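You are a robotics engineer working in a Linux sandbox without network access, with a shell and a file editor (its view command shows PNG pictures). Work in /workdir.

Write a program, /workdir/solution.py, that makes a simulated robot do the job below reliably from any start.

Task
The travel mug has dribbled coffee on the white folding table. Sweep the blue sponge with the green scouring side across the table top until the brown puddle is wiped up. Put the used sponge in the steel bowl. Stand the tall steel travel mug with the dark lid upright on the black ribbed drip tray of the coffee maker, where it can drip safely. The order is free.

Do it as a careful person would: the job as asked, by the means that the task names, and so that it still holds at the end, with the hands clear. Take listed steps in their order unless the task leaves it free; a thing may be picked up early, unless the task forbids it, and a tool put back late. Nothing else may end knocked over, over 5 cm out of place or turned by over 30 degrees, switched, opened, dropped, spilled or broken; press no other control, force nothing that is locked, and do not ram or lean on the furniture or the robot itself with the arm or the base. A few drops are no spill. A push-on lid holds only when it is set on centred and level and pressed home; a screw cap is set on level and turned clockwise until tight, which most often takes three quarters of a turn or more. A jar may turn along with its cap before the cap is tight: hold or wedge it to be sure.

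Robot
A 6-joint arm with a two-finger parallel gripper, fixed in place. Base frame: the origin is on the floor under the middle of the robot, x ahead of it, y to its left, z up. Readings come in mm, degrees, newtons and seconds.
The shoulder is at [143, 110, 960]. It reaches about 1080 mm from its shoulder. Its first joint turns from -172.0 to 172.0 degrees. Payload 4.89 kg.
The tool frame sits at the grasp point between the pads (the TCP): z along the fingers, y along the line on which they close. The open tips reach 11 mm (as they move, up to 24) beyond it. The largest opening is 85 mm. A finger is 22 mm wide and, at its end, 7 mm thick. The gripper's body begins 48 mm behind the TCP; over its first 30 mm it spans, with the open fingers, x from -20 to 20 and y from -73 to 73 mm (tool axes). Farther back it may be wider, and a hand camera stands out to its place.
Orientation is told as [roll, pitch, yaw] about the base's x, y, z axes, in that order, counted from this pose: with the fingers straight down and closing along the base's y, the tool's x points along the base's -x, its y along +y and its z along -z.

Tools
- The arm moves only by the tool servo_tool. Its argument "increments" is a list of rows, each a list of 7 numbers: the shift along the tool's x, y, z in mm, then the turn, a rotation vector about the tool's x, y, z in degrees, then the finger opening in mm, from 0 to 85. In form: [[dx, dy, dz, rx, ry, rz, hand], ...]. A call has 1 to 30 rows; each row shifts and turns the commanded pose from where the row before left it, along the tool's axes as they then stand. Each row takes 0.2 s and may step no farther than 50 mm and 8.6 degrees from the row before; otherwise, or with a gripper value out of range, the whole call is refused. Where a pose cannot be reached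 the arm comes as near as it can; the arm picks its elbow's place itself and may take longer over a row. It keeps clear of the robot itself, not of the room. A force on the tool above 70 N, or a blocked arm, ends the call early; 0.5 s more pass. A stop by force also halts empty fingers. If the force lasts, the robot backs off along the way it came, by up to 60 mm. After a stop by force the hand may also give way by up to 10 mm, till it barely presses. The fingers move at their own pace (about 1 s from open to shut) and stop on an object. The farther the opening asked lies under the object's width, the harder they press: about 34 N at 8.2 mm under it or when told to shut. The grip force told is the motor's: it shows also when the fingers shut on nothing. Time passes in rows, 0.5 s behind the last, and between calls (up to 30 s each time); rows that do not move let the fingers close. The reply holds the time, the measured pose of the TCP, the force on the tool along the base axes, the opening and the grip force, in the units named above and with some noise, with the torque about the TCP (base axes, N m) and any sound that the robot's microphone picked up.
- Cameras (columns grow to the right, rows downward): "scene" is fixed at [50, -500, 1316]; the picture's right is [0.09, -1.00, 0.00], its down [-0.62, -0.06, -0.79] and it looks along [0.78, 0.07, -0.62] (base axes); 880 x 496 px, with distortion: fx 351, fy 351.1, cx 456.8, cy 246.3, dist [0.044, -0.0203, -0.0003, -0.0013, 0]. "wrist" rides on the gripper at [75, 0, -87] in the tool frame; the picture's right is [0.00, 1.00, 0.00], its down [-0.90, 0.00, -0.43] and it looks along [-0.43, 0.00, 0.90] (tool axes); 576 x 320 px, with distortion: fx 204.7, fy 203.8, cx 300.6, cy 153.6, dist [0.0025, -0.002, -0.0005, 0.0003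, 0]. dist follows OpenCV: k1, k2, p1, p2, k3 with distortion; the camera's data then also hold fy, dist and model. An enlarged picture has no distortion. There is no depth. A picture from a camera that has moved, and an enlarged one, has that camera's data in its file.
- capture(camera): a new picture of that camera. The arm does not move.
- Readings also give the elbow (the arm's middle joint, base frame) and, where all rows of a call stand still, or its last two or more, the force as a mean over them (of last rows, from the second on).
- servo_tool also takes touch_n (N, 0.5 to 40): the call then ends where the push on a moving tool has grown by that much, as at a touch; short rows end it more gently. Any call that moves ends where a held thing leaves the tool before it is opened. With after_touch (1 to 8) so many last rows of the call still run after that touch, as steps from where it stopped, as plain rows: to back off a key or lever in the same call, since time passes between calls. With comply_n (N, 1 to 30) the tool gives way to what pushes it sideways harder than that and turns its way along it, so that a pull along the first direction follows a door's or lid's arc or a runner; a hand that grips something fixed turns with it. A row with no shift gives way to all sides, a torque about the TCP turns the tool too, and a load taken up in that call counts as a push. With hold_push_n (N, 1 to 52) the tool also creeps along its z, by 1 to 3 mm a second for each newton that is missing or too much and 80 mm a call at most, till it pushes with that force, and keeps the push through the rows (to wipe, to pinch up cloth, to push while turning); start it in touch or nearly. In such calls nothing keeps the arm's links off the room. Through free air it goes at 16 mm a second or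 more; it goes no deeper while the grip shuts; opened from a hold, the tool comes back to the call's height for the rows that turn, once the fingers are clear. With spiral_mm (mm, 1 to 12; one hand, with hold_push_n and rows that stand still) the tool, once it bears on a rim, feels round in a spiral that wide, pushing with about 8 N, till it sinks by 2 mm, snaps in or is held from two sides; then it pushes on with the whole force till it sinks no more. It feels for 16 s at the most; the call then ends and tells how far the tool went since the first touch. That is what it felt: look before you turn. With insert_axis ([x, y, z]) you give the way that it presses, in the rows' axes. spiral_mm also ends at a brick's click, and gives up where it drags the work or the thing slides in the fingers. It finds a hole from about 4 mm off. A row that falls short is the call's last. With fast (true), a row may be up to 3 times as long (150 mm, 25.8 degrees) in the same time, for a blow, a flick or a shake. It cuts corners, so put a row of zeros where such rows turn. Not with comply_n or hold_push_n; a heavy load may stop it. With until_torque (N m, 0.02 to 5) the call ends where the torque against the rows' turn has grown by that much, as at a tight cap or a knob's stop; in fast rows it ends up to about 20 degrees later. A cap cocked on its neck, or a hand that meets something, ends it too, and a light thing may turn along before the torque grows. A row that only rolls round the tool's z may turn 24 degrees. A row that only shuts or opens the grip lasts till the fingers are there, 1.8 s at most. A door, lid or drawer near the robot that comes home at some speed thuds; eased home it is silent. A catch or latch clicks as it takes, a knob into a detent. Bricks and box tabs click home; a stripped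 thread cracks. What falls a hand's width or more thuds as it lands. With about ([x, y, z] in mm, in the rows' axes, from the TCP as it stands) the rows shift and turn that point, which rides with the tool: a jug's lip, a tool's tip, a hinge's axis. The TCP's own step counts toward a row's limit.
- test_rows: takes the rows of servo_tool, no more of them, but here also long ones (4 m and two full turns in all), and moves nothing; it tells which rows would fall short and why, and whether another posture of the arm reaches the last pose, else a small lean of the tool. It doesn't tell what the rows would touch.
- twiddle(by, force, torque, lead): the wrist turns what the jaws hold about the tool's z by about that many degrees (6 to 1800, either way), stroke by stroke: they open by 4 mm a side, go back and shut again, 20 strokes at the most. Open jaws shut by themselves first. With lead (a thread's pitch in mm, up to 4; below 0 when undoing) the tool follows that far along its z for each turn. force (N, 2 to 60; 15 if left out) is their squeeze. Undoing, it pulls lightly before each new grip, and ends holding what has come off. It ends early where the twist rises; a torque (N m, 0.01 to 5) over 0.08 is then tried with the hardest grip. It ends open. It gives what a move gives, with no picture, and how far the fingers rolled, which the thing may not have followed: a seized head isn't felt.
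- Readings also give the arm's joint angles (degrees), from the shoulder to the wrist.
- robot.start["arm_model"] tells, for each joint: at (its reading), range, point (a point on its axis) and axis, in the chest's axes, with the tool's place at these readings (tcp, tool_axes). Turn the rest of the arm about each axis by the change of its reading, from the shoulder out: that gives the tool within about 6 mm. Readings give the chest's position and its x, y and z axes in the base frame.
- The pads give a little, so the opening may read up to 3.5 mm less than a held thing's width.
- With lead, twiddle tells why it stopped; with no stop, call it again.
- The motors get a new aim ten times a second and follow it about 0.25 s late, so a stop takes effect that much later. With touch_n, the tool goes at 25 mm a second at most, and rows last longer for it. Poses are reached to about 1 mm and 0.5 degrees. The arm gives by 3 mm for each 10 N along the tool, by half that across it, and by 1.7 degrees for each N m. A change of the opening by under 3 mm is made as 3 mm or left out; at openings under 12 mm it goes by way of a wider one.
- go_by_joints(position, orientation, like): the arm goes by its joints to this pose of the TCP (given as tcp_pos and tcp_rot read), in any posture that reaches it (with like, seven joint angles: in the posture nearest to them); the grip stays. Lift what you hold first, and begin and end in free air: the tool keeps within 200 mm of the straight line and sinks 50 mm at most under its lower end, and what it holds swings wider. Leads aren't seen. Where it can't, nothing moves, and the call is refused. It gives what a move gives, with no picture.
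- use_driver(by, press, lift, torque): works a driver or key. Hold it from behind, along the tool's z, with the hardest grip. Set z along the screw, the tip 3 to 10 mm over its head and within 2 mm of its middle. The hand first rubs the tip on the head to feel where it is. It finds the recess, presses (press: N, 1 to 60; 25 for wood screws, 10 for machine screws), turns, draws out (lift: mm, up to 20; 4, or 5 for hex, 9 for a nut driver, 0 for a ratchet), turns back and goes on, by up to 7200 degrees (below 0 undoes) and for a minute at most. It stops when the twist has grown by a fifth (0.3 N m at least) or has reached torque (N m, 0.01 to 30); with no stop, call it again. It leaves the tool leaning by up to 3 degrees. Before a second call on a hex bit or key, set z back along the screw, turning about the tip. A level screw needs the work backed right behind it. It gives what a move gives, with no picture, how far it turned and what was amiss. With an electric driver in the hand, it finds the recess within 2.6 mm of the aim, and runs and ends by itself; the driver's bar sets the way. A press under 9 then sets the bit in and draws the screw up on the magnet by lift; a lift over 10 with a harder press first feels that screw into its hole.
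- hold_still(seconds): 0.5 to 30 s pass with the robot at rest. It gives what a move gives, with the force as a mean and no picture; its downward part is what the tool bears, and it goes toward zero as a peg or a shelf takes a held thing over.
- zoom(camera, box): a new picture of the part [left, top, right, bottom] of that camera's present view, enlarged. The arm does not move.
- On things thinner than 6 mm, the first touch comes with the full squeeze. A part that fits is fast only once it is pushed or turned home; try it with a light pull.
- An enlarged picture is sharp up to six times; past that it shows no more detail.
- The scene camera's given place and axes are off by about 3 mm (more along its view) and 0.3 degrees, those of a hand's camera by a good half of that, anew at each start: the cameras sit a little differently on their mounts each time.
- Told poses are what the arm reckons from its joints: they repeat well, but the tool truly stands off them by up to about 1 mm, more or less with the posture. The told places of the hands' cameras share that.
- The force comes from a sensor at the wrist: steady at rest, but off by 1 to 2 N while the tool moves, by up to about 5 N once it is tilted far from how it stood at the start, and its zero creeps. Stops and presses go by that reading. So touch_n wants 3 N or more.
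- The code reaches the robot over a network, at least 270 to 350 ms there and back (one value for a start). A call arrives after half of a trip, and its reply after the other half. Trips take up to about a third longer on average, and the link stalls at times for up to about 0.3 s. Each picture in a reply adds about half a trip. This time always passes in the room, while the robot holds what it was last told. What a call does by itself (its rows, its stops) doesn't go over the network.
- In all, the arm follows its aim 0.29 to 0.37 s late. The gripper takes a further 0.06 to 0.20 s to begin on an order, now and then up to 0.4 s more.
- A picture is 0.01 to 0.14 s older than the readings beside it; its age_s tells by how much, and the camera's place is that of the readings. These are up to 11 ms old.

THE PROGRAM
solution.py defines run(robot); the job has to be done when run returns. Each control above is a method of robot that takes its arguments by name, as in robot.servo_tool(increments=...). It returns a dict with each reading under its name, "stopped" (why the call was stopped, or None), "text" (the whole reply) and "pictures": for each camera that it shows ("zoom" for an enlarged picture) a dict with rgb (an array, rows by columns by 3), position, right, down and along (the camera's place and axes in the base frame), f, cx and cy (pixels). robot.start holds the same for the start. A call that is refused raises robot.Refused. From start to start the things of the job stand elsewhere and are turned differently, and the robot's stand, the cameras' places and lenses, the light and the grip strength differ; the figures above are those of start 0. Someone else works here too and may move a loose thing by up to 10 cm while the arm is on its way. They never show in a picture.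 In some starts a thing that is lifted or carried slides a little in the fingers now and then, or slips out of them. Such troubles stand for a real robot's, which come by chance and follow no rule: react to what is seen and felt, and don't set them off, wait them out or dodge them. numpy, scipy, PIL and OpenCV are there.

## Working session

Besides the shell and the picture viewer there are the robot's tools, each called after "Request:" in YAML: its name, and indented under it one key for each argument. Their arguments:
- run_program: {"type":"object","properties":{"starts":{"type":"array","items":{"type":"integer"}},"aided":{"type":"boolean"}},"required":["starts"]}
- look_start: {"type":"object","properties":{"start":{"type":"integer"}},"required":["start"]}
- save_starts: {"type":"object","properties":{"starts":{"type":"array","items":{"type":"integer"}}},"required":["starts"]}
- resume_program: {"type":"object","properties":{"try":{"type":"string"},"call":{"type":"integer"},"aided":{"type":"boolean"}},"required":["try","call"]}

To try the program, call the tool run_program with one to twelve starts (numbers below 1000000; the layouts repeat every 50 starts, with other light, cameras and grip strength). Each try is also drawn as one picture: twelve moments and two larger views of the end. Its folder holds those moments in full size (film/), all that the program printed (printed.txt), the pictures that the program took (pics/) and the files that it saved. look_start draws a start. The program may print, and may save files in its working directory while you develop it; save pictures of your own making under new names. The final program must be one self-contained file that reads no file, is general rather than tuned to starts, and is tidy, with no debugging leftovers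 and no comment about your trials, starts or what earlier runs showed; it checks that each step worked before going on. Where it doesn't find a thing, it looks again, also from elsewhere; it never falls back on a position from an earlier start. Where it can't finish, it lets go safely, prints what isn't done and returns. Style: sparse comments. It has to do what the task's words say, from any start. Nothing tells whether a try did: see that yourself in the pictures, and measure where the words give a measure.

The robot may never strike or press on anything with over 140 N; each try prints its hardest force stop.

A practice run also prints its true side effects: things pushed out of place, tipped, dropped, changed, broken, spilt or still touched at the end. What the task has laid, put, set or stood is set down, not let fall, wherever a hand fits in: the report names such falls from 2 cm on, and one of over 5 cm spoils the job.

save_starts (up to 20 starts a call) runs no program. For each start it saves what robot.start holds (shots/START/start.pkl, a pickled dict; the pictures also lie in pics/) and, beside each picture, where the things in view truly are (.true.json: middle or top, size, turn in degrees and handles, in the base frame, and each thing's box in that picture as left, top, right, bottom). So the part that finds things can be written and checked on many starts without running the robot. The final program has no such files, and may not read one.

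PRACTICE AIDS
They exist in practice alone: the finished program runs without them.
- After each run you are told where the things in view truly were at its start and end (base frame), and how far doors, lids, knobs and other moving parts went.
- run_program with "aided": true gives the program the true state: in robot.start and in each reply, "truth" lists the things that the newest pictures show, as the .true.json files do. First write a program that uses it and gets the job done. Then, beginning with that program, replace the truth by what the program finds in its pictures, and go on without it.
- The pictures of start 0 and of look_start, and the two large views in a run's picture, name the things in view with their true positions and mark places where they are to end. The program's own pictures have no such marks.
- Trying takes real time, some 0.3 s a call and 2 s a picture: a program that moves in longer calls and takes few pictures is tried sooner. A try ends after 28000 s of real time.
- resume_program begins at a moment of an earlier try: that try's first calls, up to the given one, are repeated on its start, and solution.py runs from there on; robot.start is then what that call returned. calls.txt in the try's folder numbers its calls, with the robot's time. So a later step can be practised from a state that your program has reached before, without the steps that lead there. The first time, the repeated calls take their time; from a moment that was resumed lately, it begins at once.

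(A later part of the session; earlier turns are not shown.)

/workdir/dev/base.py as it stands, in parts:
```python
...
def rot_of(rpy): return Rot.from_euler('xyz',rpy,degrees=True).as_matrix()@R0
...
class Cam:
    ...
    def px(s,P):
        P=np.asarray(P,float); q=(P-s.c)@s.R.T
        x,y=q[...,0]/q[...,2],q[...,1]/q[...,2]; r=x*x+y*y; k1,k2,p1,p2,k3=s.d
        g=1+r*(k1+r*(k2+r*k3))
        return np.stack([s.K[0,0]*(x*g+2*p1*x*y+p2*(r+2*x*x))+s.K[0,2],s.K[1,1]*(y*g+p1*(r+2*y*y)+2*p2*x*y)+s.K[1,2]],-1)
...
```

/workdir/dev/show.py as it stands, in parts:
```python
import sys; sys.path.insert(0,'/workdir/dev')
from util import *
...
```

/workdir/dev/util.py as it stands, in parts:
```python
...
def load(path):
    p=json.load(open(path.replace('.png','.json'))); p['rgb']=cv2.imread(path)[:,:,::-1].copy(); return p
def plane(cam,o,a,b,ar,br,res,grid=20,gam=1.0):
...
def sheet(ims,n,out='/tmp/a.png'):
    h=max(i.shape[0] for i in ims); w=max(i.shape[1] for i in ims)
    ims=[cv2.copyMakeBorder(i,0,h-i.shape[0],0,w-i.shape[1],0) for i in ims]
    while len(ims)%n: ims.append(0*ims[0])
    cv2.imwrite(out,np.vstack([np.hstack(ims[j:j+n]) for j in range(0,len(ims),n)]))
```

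```bash
cd /workdir; ls runs/008_start7 runs/008_start7/*/ | head -80; cat > dev/vs.py <<'E'
import sys; sys.path.insert(0,'/workdir/dev')
from util import *
pat=sys.argv[1]; w=int(sys.argv[2]) if len(sys.argv)>2 else 400
ims=[]
for f in sorted(glob.glob(pat)):
    p=pickle.load(open(f,'rb'))[0]
    im=p['rgb'][:,:,::-1].copy(); im=cv2.resize(im,(w,int(w*im.shape[0]/im.shape[1])),interpolation=cv2.INTER_AREA)
    cv2.putText(im,f.split('/')[-2][4:]+' '+f.split('/')[-1][2:-4],(5,18),0,0.5,(255,0,255),1); ims.append(im)
sheet(ims,max(1,1728//w))
E
python dev/vs.py 'runs/008_start7/v_*.pkl' 432
```

```text
runs/008_start7:
calls.txt
film
film.png
log.txt
pics
printed.txt
solution.py
v_00_s1.pkl
v_01_s2.pkl
v_02_s2z.pkl
v_03_sponge.pkl
v_04_wiped.pkl
v_05_bowl.pkl
v_06_bowl2.pkl
v_07_inbowl.pkl
v_08_tray.pkl
v_09_mugtop.pkl
v_10_mug10.pkl
v_11_mug0.pkl
v_12_mugheld.pkl
v_13_mugheld2.pkl
v_14_done.pkl

runs/008_start7/film/:
00_0s.png
01_13s.png
02_22s.png
03_35s.png
04_41s.png
05_54s.png
06_61s.png
07_74s.png
08_82s.png
09_96s.png
10_101s.png
11_109s.png

runs/008_start7/pics/:
000_scene.json
000_scene.png
000_wrist.json
000_wrist.png
002_wrist.json
002_wrist.png
005_wrist.json
005_wrist.png
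006_zoom.json
006_zoom.png
009_wrist.json
009_wrist.png
025_zoom.json
025_zoom.png
029_wrist.json
029_wrist.png
031_wrist.json
031_wrist.png
039_wrist.json
039_wrist.png
045_wrist.json
045_wrist.png
049_wrist.json
049_wrist.png
051_wrist.json
051_wrist.png
053_wrist.json
053_wrist.png
057_wrist.json
057_wrist.png
067_wrist.json
067_wrist.png
072_wrist.json
072_wrist.png
```

View /tmp/a.png

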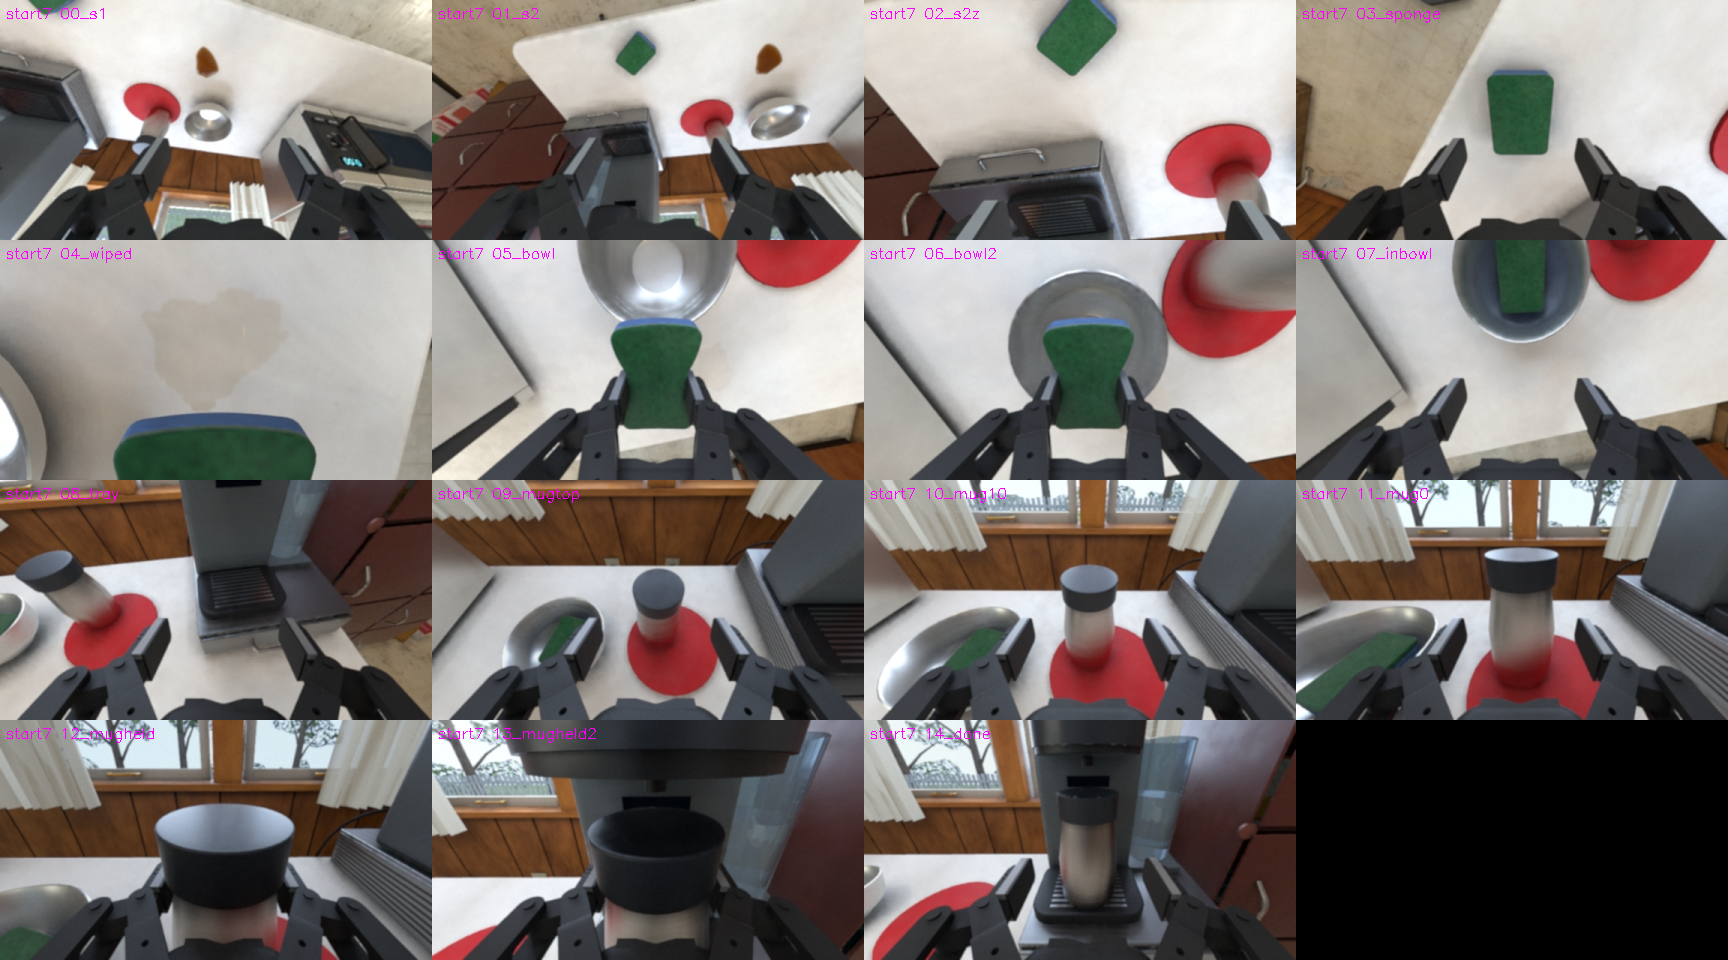

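```bash
cd /workdir; python dev/vs.py 'runs/008_start*/v_*_s[12].pkl' 432
```

```text
(no output)
```

View /tmp/a.png

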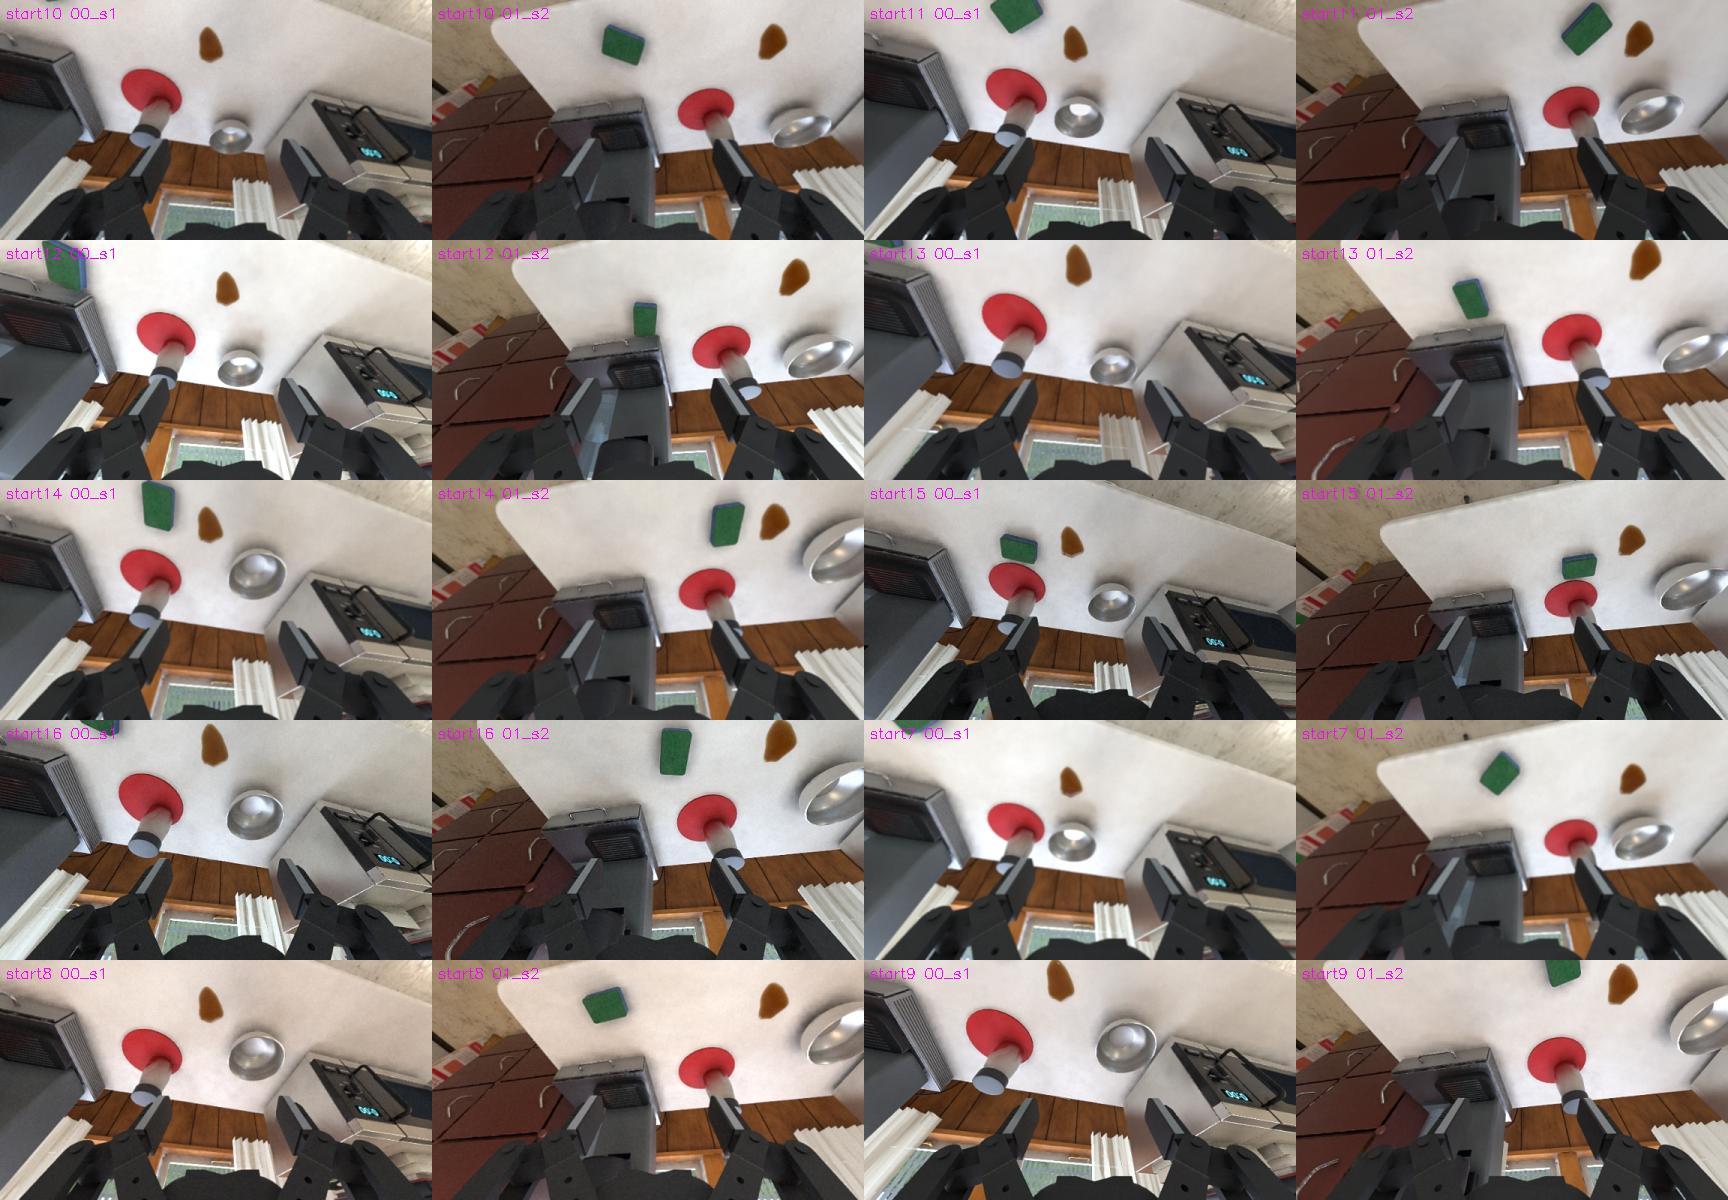

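```bash
cd /workdir; cat > /tmp/f.py <<'E'
import sys; sys.path.insert(0,'/workdir/dev')
from util import *
ims=[]
for f in ['runs/008_start7/v_03_sponge.pkl','runs/008_start12/v_03_sponge.pkl','runs/008_start16/v_07_inbowl.pkl']:
    p,T,pos,rot=pickle.load(open(f,'rb')); c=Cam(p); R=rot_of(rot); pos=np.array(pos)
    print(R.T@(c.c-pos),p['f'],p['cx'],p['cy'],np.round(c.R@R,3).tolist())
    k=3
    im=cv2.resize(p['rgb'][:,:,::-1],None,fx=k,fy=k,interpolation=cv2.INTER_CUBIC); im=(255*(im/255.)**0.6).astype(np.uint8)
    for sg in(-1,1):
        for x in(-11,11):
            for y in(42.6,49.6):
                for z in (11,-26):
                    q=(c.px(pos+R@[x,sg*y,z])+0.5)*k-0.5; cv2.circle(im,tuple(np.int32(q)),2,(0,0,255) if z>0 else (0,255,0),-1)
        for x in(-20,20):
            for y in (40,73):
              for z in(-48,):
                q=(c.px(pos+R@[x,sg*y,z])+0.5)*k-0.5; cv2.circle(im,tuple(np.int32(q)),3,(255,0,0),-1)
    ims.append(im[500:])
sheet(ims,1)
E
python /tmp/f.py
```

```text
[ 74.35013169  -1.32499105 -86.59781935] 204.7 300.6 153.6 [[0.001, 1.0, -0.002], [-0.901, 0.0, -0.433], [-0.433, 0.002, 0.901]]
[ 76.52831127   0.51727603 -86.        ] 204.7 300.6 153.6 [[0.001, 1.0, -0.001], [-0.902, 0.0, -0.431], [-0.431, 0.001, 0.902]]
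[ 75.65180569  -1.74749598 -86.27218876] 204.7 300.6 153.6 [[-0.0, 1.0, 0.0], [-0.902, -0.0, -0.431], [-0.431, -0.0, 0.902]]
```

View /tmp/a.png

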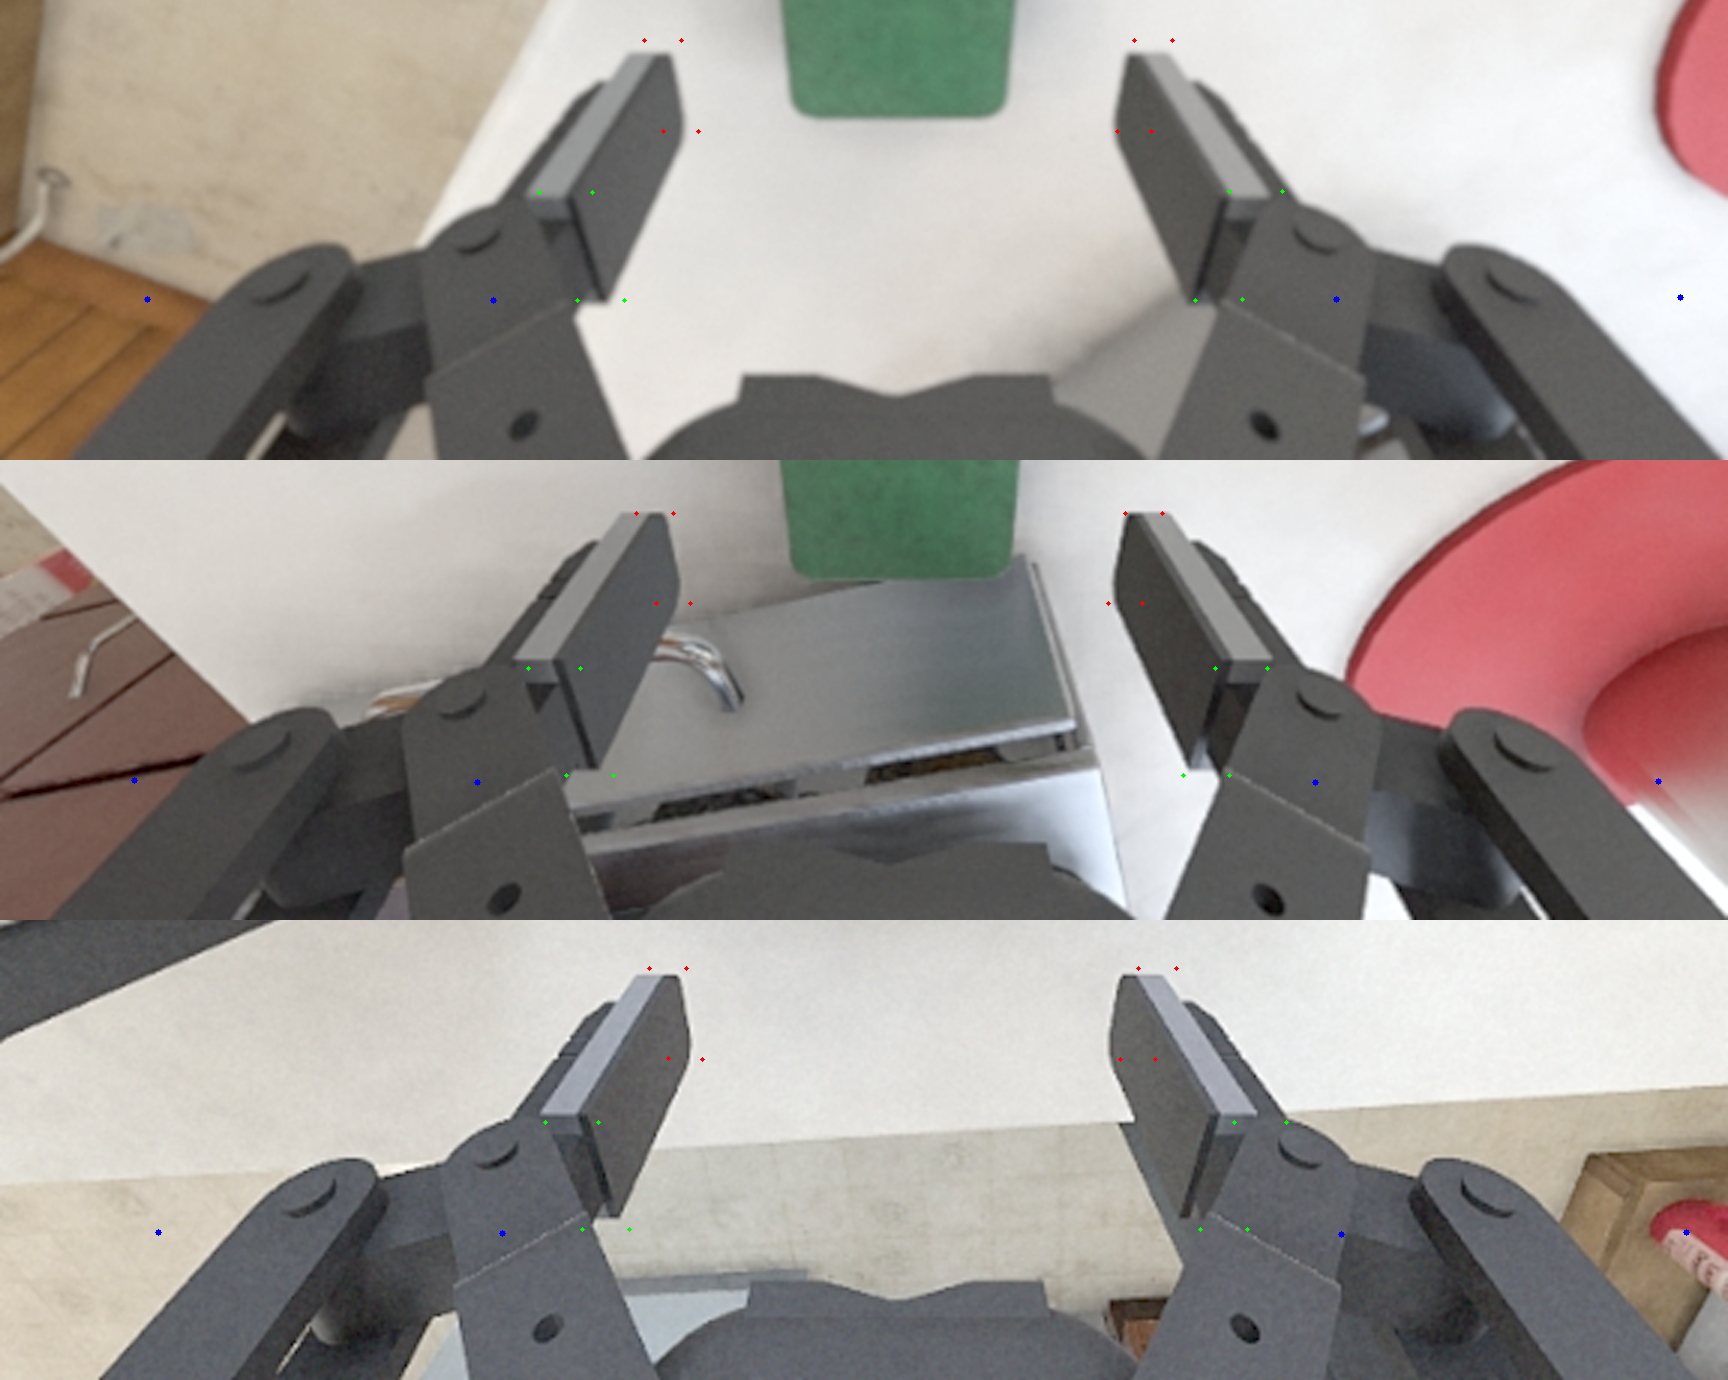

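```bash
cd /workdir; python - <<'E'
import cv2,glob
fs=['runs/008_start12/film/'+f for f in sorted(__import__('os').listdir('runs/008_start12/film'))]
print(fs, cv2.imread(fs[0]).shape)
import sys; sys.path.insert(0,'dev')
from util import *
sheet([cv2.imread(fs[i]) for i in (1,2,5,8)],2)
E
```

```text
['runs/008_start12/film/00_0s.png', 'runs/008_start12/film/01_12s.png', 'runs/008_start12/film/02_21s.png', 'runs/008_start12/film/03_31s.png', 'runs/008_start12/film/04_43s.png', 'runs/008_start12/film/05_49s.png', 'runs/008_start12/film/06_61s.png', 'runs/008_start12/film/07_68s.png', 'runs/008_start12/film/08_80s.png', 'runs/008_start12/film/09_94s.png', 'runs/008_start12/film/10_99s.png', 'runs/008_start12/film/11_107s.png'] (400, 640, 3)
```

View /tmp/a.png

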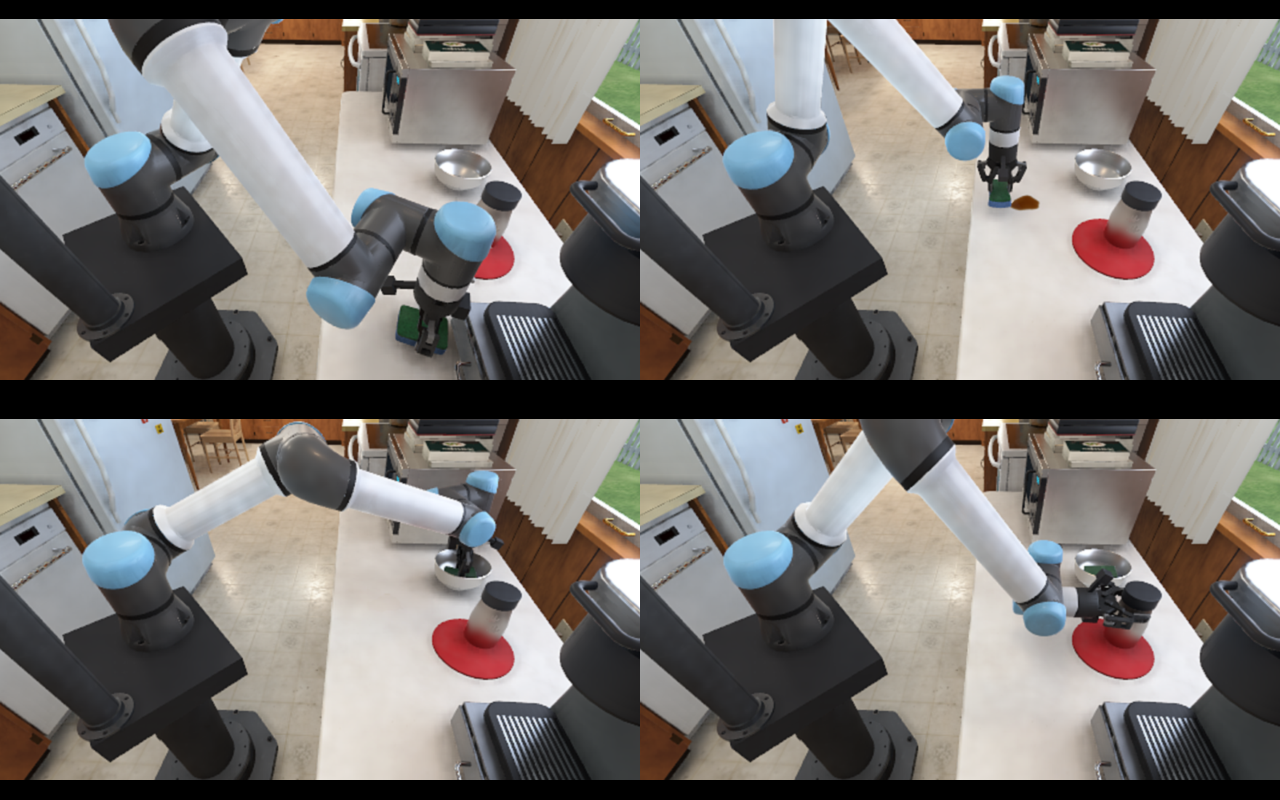

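```bash
cd /workdir; cat > /tmp/c.py <<'E'
import sys; sys.path.insert(0,'/workdir/dev')
from util import *
np.set_printoptions(precision=2,suppress=True,linewidth=200)
p,T,pos,rot=pickle.load(open('runs/008_start7/v_01_s2.pkl','rb'))
for k,v in T.items():
    if any(w in k for w in('sponge','puddle','coffee','mug','bowl','trivet','spill')): print(k,{a:b for a,b in v.items() if a not in('name','box','boxes')})
for s in range(7,17):
  for tag in('01_s2','03_sponge'):
    p,T,pos,rot=pickle.load(open(glob.glob(f'runs/008_start{s}/v_{tag}.pkl')[0],'rb')); c=Cam(p)
    o=np.array(T['coffee maker drip tray']['top']); o[2]=0
    W=lambda u,v,z:o+u*U+v*V+z*Z
    def col(P,r=1):
        x,y=np.int32(np.round(c.px(P))); 
        if not(r<=x<576-r and r<=y<320-r): return np.full(3,np.nan)
        return c.rgb[y-r:y+r+1,x-r:x+r+1].reshape(-1,3).mean(0)
    sp=np.array(T['sponge']['centre'])
    rgb=c.rgb.reshape(-1,3).astype(float); t=np.median(rgb[rgb.min(1)>np.percentile(rgb.min(1),70)],0)
    cs=np.array(T['sponge']['corners'])
    mids=[(cs[i]+cs[(i+1)%4])/2 for i in range(4)]; m=min(mids,key=lambda m:np.linalg.norm(m-c.c)).copy(); m[2]=733
    print(s,tag,'table',t,'green',col([*sp[:2],752])/t,'blue',col(m,0)/t,'pud',col(W(450,-200,720))/t,'triv',col(W(280,-40,726))/t)
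E
python /tmp/c.py
```

```text
sponge {'centre': [301.0, -520.0, 736.0], 'corners': [[265.0, -560.0, 749.0], [324.0, -569.0, 723.0], [338.0, -481.0, 723.0], [279.0, -471.0, 723.0]], 'top_z': 752.0}
steel bowl {'centre': [781.0, -429.0, 760.0], 'size': [170.0, 162.0, 81.0], 'yaw': -49.0, 'tilt': 0, 'foot_top_z': [720.0, 801.0]}
travel mug {'centre': [693.0, -594.0, 806.0], 'size': [86.0, 84.0, 160.0], 'yaw': 135.0, 'tilt': 0, 'foot_top_z': [726.0, 886.0]}
coffee maker drip tray {'top': [428.0, -795.0, 820.0], 'size': [70.0, 70.0], 'yaw': -135.0}
coffee maker lid {'centre': [426.0, -793.0, 1128.0], 'handles': [[367.0, -734.0, 1128.0]], 'moves': 'turns', 'axis': [0.71, 0.71, 0.0], 'pivot': [468.0, -835.0, 1142.0], 'now': -0.0, 'shut_open': [0.0, 80.0]}
7 01_s2 table [223. 220. 216.] green [0.21 0.42 0.27] blue [0.23 0.43 0.3 ] pud [0.46 0.24 0.1 ] triv [0.84 0.24 0.28]
7 03_sponge table [229. 228. 225.] green [0.18 0.37 0.24] blue [0.34 0.45 0.52] pud [nan nan nan] triv [nan nan nan]
8 01_s2 table [240. 224. 213.] green [0.19 0.38 0.25] blue [0.33 0.46 0.55] pud [0.49 0.26 0.1 ] triv [0.82 0.23 0.26]
8 03_sponge table [225. 209. 197.] green [0.19 0.38 0.25] blue [0.26 0.43 0.34] pud [nan nan nan] triv [nan nan nan]
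9 01_s2 table [226. 218. 214.] green [nan nan nan] blue [0.26 0.41 0.36] pud [0.5  0.27 0.09] triv [0.83 0.24 0.27]
9 03_sponge table [219. 212. 206.] green [0.19 0.38 0.26] blue [0.22 0.4  0.28] pud [0.22 0.22 0.23] triv [0.27 0.18 0.18]
10 01_s2 table [207. 202. 199.] green [0.18 0.38 0.24] blue [0.22 0.39 0.27] pud [0.48 0.26 0.1 ] triv [0.8  0.22 0.25]
10 03_sponge table [192. 186. 181.] green [0.18 0.38 0.25] blue [0.28 0.38 0.41] pud [nan nan nan] triv [0.17 0.16 0.16]
11 01_s2 table [191. 187. 185.] green [0.22 0.44 0.29] blue [0.21 0.33 0.34] pud [0.47 0.25 0.09] triv [0.83 0.23 0.26]
11 03_sponge table [201. 198. 197.] green [0.18 0.36 0.24] blue [0.19 0.36 0.25] pud [0.45 0.25 0.1 ] triv [0.26 0.27 0.3 ]
12 01_s2 table [229. 228. 223.] green [0.19 0.38 0.25] blue [0.21 0.34 0.3 ] pud [0.47 0.24 0.05] triv [0.82 0.23 0.26]
12 03_sponge table [219. 218. 215.] green [0.16 0.3  0.2 ] blue [0.2  0.35 0.24] pud [nan nan nan] triv [0.82 0.24 0.27]
13 01_s2 table [233. 228. 224.] green [0.2  0.38 0.25] blue [0.3  0.42 0.46] pud [0.48 0.25 0.05] triv [0.83 0.23 0.26]
13 03_sponge table [234. 228. 222.] green [0.16 0.32 0.21] blue [0.35 0.46 0.48] pud [nan nan nan] triv [0.28 0.18 0.18]
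14 01_s2 table [217. 210. 205.] green [0.21 0.42 0.28] blue [0.29 0.42 0.45] pud [0.5  0.28 0.11] triv [0.83 0.24 0.26]
14 03_sponge table [205. 199. 194.] green [0.18 0.37 0.25] blue [0.29 0.41 0.42] pud [0.46 0.25 0.1 ] triv [0.81 0.28 0.31]
15 01_s2 table [205. 203. 200.] green [0.23 0.43 0.3 ] blue [0.22 0.32 0.44] pud [0.47 0.25 0.09] triv [0.78 0.23 0.26]
15 03_sponge table [190. 188. 186.] green [0.19 0.38 0.25] blue [0.16 0.31 0.23] pud [0.45 0.25 0.13] triv [0.76 0.21 0.24]
16 01_s2 table [206. 205. 202.] green [0.19 0.41 0.26] blue [0.33 0.46 0.52] pud [0.51 0.27 0.06] triv [0.84 0.24 0.27]
16 03_sponge table [236. 238. 237.] green [0.17 0.33 0.22] blue [0.34 0.44 0.54] pud [nan nan nan] triv [0.79 0.25 0.29]
```

```bash
cd /workdir; cat > /tmp/t.py <<'E'
import sys; sys.path.insert(0,'/workdir/dev')
from util import *
ims=[]
for s in (7,10,12,13,15):
  for tag in('01_s2','02_s2z','08_tray'):
    p,T,pos,rot=pickle.load(open(glob.glob(f'runs/008_start{s}/v_{tag}.pkl')[0],'rb')); c=Cam(p)
    if s==7: print({k:v for k,v in p.items() if k!='rgb'},p['rgb'].shape)
    o=np.array(T['coffee maker drip tray']['top'])
    ims.append(plane(c,o,-U,V,(-130,130),(-110,110),0.8,grid=50,gam=0.6))
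sheet([ims[3*j+i] for i in range(3) for j in range(5)],5)
E
python /tmp/t.py
```

```text
{'position': array([ 252.5, -353.4, 1138.5]), 'right': array([ 0.8198,  0.5726, -0.002 ]), 'down': array([ 0.4148, -0.5915,  0.6915]), 'along': array([ 0.3947, -0.5677, -0.7224]), 'f': 204.7, 'cx': 300.6, 'cy': 153.6, 'fy': 203.8, 'dist': array([ 0.0025, -0.002 , -0.0005,  0.0003,  0.    ]), 'model': 'radial', 'age_s': 0.029} (320, 576, 3)
{'position': array([ 252.6, -353.3, 1138.6]), 'right': array([ 0.8198,  0.5726, -0.0027]), 'down': array([ 0.4152, -0.5912,  0.6915]), 'along': array([ 0.3943, -0.568 , -0.7224]), 'f': 407.8, 'cx': 341.1, 'cy': 206.9, 'age_s': 0.03} (320, 576, 3)
{'position': array([ 328.1, -601.4, 1054.3]), 'right': array([-0.8185, -0.5746,  0.0018]), 'down': array([-0.4445,  0.6311, -0.6357]), 'along': array([ 0.3641, -0.5211, -0.7719]), 'f': 204.7, 'cx': 300.6, 'cy': 153.6, 'fy': 203.8, 'dist': array([ 0.0025, -0.002 , -0.0005,  0.0003,  0.    ]), 'model': 'radial', 'age_s': 0.029} (320, 576, 3)
```

View /tmp/a.png

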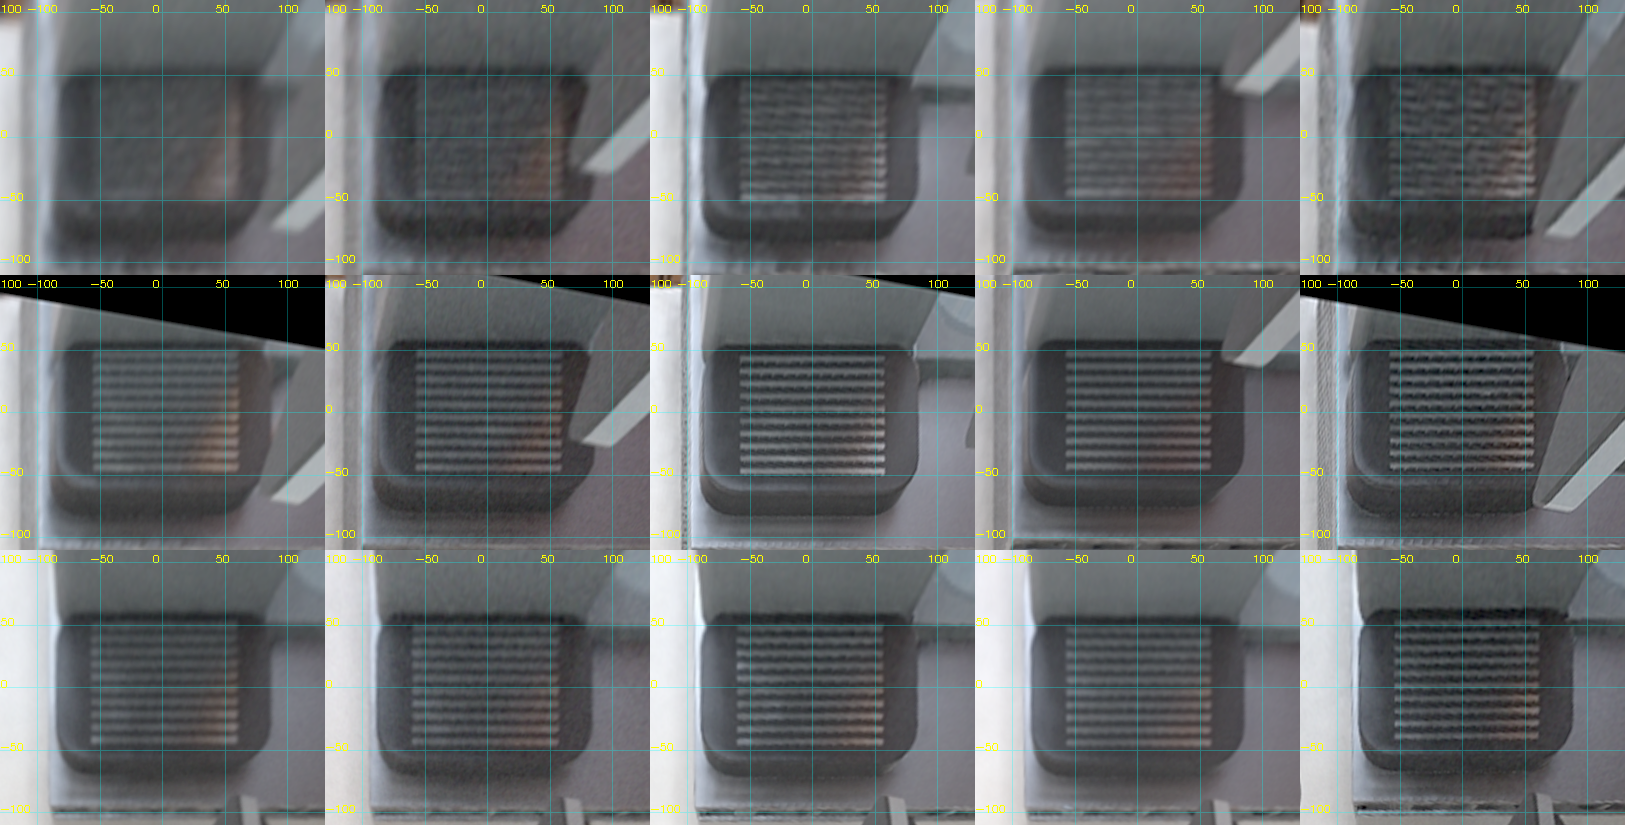

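```bash
mkdir -p /workdir/src; cd /workdir; cat > src/a_view.py <<'E'
"""Wipes up the coffee, puts the sponge in the bowl and stands the mug on the drip tray."""
import cv2
import numpy as np
from scipy.optimize import minimize
from scipy.spatial.transform import Rotation

UP = np.array([0.0, 0.0, 1.0])
OPEN = 85.0
DOWN = np.diag([-1.0, 1.0, -1.0])


# ---------------------------------------------------------------- geometry

def unit(v):
    return v / np.linalg.norm(v, axis=-1, keepdims=True)


def wrap(angle):
    return (angle + 180) % 360 - 180


def toward(heading):
    h = np.radians(heading)
    return np.stack([np.cos(h), np.sin(h), 0 * h], -1)


def bearing(v):
    return np.degrees(np.arctan2(v[..., 1], v[..., 0]))


def at_height(point, z):
    return np.array([point[0], point[1], z], float)


def apart(a, b):
    return float(np.linalg.norm((a - b)[:2]))


def aim(heading, dip, camera_ahead=False):
    """Tool axes for fingers that point along heading, dip degrees below the level."""
    c, s = np.cos(np.radians(dip)), np.sin(np.radians(dip))
    z = c * toward(heading) - s * UP
    x = (s * toward(heading) + c * UP) * (1 if camera_ahead else -1)
    return np.column_stack([x, np.cross(z, x), z])


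def climb(score, start, step):
    """The nearby maximum of score and its value."""
    start = np.asarray(start, float)
    for scale in (1, -0.4):
        simplex = np.vstack([start, start + scale * np.diag(step)])
        best = minimize(lambda x: -score(x), start, method="Nelder-Mead",
                        options={"initial_simplex": simplex, "xatol": 0.05, "fatol": 1e-4})
        start = best.x
    return start, -best.fun


def hand_spheres(gap):
    """Spheres (x, y, z, radius in the tool frame) that cover the hand and its camera."""
    half, tip = gap / 2, np.interp(gap, (0, 50, 85), (24, 21, 11))
    finger = [(0, half + 4, tip - 7, 12), (0, half + 5, tip - 21, 13), (0, half + 7, tip - 35, 15),
              (0, half + 6, tip - 50, 18), (0, 0.8 * half + 23, tip - 62, 17), (0, 42, -80, 24)]
    body = [(0, 0, -95, 39), (0, 0, -130, 42), (0, 0, -170, 44), (0, 0, -205, 46), (0, 0, -242, 55),
            (78, 0, -102, 30)]
    return np.array(finger + [(x, -y, z, r) for x, y, z, r in finger] + body)


# ---------------------------------------------------------------- pictures

def sample(image, uv):
    uv = np.clip(uv, -99, 9999).astype(np.float32)
    grid = uv.reshape(-1, uv.shape[-2], 2)
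    values = cv2.remap(image, grid, None, cv2.INTER_CUBIC)
    return values.reshape(uv.shape[:-1] + image.shape[2:])


class View:
    """A picture of the wrist camera, without distortion and with the hand masked out."""

    def __init__(self, picture, tcp, tool, gap, shift, balance):
        self.tcp, self.tool, self.gap = tcp, tool, gap
        self.told = np.array(picture["position"], float)
        self.axes = np.array([picture[k] for k in ("right", "down", "along")], float)
        self.focal = np.array([picture["f"], picture.get("fy", picture["f"])])
        self.middle = np.array([picture["cx"], picture["cy"]])
        self.shift_by(shift)
        rgb = np.asarray(picture["rgb"], np.float32)
        if picture.get("dist") is not None:
            lens = np.diag([*self.focal, 1.0])
            lens[:2, 2] = self.middle
            maps = cv2.initUndistortRectifyMap(lens, np.array(picture["dist"], float), None, lens,
                                               rgb.shape[1::-1], cv2.CV_32FC1)
            rgb = cv2.remap(rgb, *maps, cv2.INTER_CUBIC, borderMode=cv2.BORDER_REPLICATE)
        if balance is None:
            low = rgb.min(2)
            white = np.median(rgb[low >= np.percentile(low, 70)], 0)
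            balance = white.mean() / white
        self.balance = balance
        self.rgb = cv2.GaussianBlur(rgb * balance, (0, 0), 0.7)
        dx, dy = (cv2.Sobel(self.rgb, -1, *d, scale=1 / 8) for d in ((1, 0), (0, 1)))
        self.tensor = np.dstack([(dx * dx).mean(2), (dx * dy).mean(2), (dy * dy).mean(2)])
        red, green, blue = np.moveaxis(self.rgb + 2, 2, 0)
        self.grey = self.rgb.mean(2)
        self.chroma = np.ptp(self.rgb, axis=2) / (self.rgb.max(2) + 15)
        self.green = (green > 1.4 * red) & (green > 1.2 * blue)
        self.spongy = np.clip((np.maximum(green, blue) - red) / (0.75 * red.clip(30, 50)), 0, 1)
        self.brown = (red > 1.12 * green) & (green > 1.2 * blue)
        self.white = (self.chroma < 0.16) & (self.grey > 0.5 * np.percentile(self.grey, 85))
        self.free = np.zeros(self.grey.shape, np.float32)
        self.free[2:-2, 2:-2] = 1
        for *centre, radius in hand_spheres(gap)[:13]:
            ball = centre + radius * unit(np.mgrid[-2:3, -2:3, -2:3].reshape(3, -1).T + 0.01)
            outline = cv2.convexHull(self.project(tcp + ball @ tool.T).clip(-4000, 4000).astype(np.int32))
            cv2.fillConvexPoly(self.free, outline, 0)

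    def shift_by(self, shift):
        self.eye = self.told + self.tool @ shift

    def project(self, points):
        q = (points - self.eye) @ self.axes.T
        return q[..., :2] / np.maximum(q[..., 2:], 1e-3) * self.focal + self.middle

    def rays(self, uv):
        xy = (np.asarray(uv, float) - self.middle) / self.focal
        return unit(xy @ self.axes[:2] + self.axes[2])

    def cast(self, uv, z):
        rays = self.rays(uv)
        return self.eye + rays * (z - self.eye[2]) / np.minimum(rays[..., 2:], -1e-3)

    def read(self, image, points):
        return sample(image.astype(np.float32), self.project(points))

    def edges(self, points, along):
        """From -1 to 1: how well the picture shows edges at these points that run this way."""
        uv = self.project(points)
        tx, ty = np.moveaxis(unit(self.project(points + along) - uv + 1e-9), -1, 0)
        xx, xy, yy = np.moveaxis(sample(self.tensor, uv), -1, 0)
        across = np.sqrt(np.maximum(xx * ty * ty - 2 * xy * tx * ty + yy * tx * tx, 0))
        with_it = np.sqrt(np.maximum(xx * tx * tx + 2 * xy * tx * ty + yy * ty * ty, 0))
        return (across - with_it) / (np.hypot(across, with_it) + 4)
E
cat > dev/data.py <<'E'
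import sys,glob,pickle,json,time; sys.path.insert(0,'/workdir/dev')
import numpy as np, cv2
for f in sorted(glob.glob('/workdir/src/[ab]_*.py')): exec(compile(open(f).read(),f,'exec'))
from util import sheet
np.set_printoptions(precision=1,suppress=True,linewidth=200)
def rot_of(rpy): return Rotation.from_euler('xyz',rpy,degrees=True).as_matrix()@DOWN
GAP={'wiped':43,'bowl':43,'bowl2':43,'mugheld':70,'mugheld2':70}
def views(d,shift=np.zeros(3)):
    out={}; bal=None
    for f in sorted(glob.glob(d+'/v_*.pkl')):
        x=pickle.load(open(f,'rb')); p,T,pos,rot=x[:4]; tag=f.split('/')[-1][5:-4]
        v=View(p,np.array(pos),rot_of(rot),x[4] if len(x)>4 else GAP.get(tag,85),shift,bal); bal=v.balance; v.T=T; v.tag=tag
        out[tag if tag not in out else tag+f.split('/')[-1][2:4]]=v
    return out
def draw(v,pts=(),k=1,gam=1,mask=False):
    im=(255*(v.rgb[:,:,::-1].clip(0,255)/255)**gam).astype(np.uint8)
    if mask: im[v.free<0.5,2]=160
    im=cv2.resize(im,None,fx=k,fy=k,interpolation=cv2.INTER_CUBIC)
    for P in pts:
        for q in v.project(np.reshape(P,(-1,3))): cv2.circle(im,tuple(np.int32(np.round(((q+0.5)*k-0.5).clip(-999,9999)))),1,(0,255,255),-1)
    return im
E
cat > /tmp/t.py <<'E'
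exec(open('/workdir/dev/data.py').read())
D={s:views(f'runs/008_start{s}') for s in range(7,17)}
def seg(a,b,n):
    a,b=np.array(a,float),np.array(b,float); t=np.linspace(0,1,n)[:,None]
    return a+t*(b-a),np.tile(unit(b-a),(n,1))
def model(m):
    g,xt,xb,zt,yo,zb=m
    S=[seg((xt,g+1.5,zt),(xt,yo-1.5,zt),6),seg((8,g,zt),(-4,g,zt),6),seg((xb,g,2),(xb,g,-22),8),seg((xt,yo,9),(xt,yo,1),4),seg((xt,g+4,zb),(xt,yo-1,zb),4)]
    P=np.vstack([s[0] for s in S]); A=np.vstack([s[1] for s in S]); f=[1,-1,1]
    return np.vstack([P,P*f]),np.vstack([A,A*f])
def sc(vs,m,sh):
    P,A=model(m); 
    return np.mean([v.edges(v.tcp+(P-sh)@v.tool.T,A@v.tool.T).mean() for v in vs])
m=np.array([42.6,11,-11,11,49.6,-26])
VS={s:[v for v in D[s].values() if v.gap==85 and v.tag in('s1','s2','sponge','inbowl','tray','mugtop')] for s in D}
for it in range(3):
    SH={}
    for s,vs in VS.items():
        g=np.mgrid[-3:4,-3:4,-2:3].reshape(3,-1).T*1.2
        b=g[np.argmax([sc(vs,m,x) for x in g])]
        SH[s],v=climb(lambda x:sc(vs,m,x),b,[.5,.5,.5])
        if it in(0,2): print(s,SH[s],round(v,2),'true cam',vs[0].tool.T@(vs[0].told-vs[0].tcp)+SH[s])
    mean=np.mean(list(SH.values()),0); print('mean',mean)
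    r,v=climb(lambda x:np.mean([sc(VS[s],[42.6,11,x[0],11,x[1],x[2]],SH[s]) for s in D]),m[[2,4,5]],[.5]*3); m[[2,4,5]]=r; print(m,v)
ims=[]
for s in(7,12):
    v=D[s]['sponge']; v.shift_by(SH[s]); ims.append(draw(v,[v.tcp+model(m)[0]@v.tool.T],3,0.6)[500:])
ims.append(np.hstack([draw(D[7][t],mask=True) for t in('sponge','bowl2','mugheld')]))
sheet(ims,1)
E
time python /tmp/t.py
```

```text
7 [0.8 1.1 0.1] 0.43 true cam [ 76.6  -0.9 -86.3]
8 [ 1.4  0.6 -2.2] 0.42 true cam [ 77.5   0.1 -89.4]
9 [ 0.7 -2.7 -0.3] 0.36 true cam [ 78.1  -3.3 -87. ]
10 [1.  0.1 0.8] 0.4 true cam [ 75.3   0.3 -84.9]
11 [-2.4  0.2  2.8] 0.52 true cam [ 73.1  -0.3 -83.6]
12 [-2.3  1.   2.3] 0.39 true cam [ 73.7   1.6 -84.4]
13 [ 2.5 -1.3  0.8] 0.47 true cam [ 78.2  -2.5 -86. ]
14 [2.1 2.4 2.9] 0.4 true cam [ 78.3   3.1 -83.7]
15 [ 1.9 -1.2 -3.5] 0.46 true cam [ 77.   -2.4 -89.7]
16 [ 2.3  2.3 -0.6] 0.33 true cam [ 77.1   3.1 -86.4]
mean [0.8 0.2 0.3]
[ 42.6  11.  -10.3  11.   49.3 -24.9] 0.4333651207210022
mean [0.7 0.4 0.3]
[ 42.6  11.  -10.   11.   49.3 -24.8] 0.46897108766418255
7 [1.2 1.1 0.2] 0.46 true cam [ 76.9  -1.  -86.2]
8 [ 1.5  0.9 -2.3] 0.43 true cam [ 77.6   0.4 -89.5]
9 [ 1.1 -2.5 -2.3] 0.37 true cam [ 78.5  -3.1 -89. ]
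10 [-0.4  0.9  3. ] 0.45 true cam [ 73.9   1.2 -82.6]
11 [-2.2  0.1  3.2] 0.61 true cam [ 73.2  -0.4 -83.2]
12 [-2.   1.   2.6] 0.43 true cam [ 74.    1.6 -84.2]
13 [ 2.7 -1.1  0.6] 0.51 true cam [ 78.4  -2.3 -86.3]
14 [2.3 2.4 3. ] 0.42 true cam [ 78.4   3.1 -83.6]
15 [ 2.  -0.8 -4. ] 0.56 true cam [ 77.1  -2.1 -90.3]
16 [ 2.5  2.2 -1.7] 0.41 true cam [ 77.3   3.  -87.5]
mean [0.9 0.4 0.2]
[ 42.6  11.   -9.9  11.   49.3 -24.8] 0.4649813305774121
real	0m23.313s
user	0m21.142s
sys	0m2.549s
```

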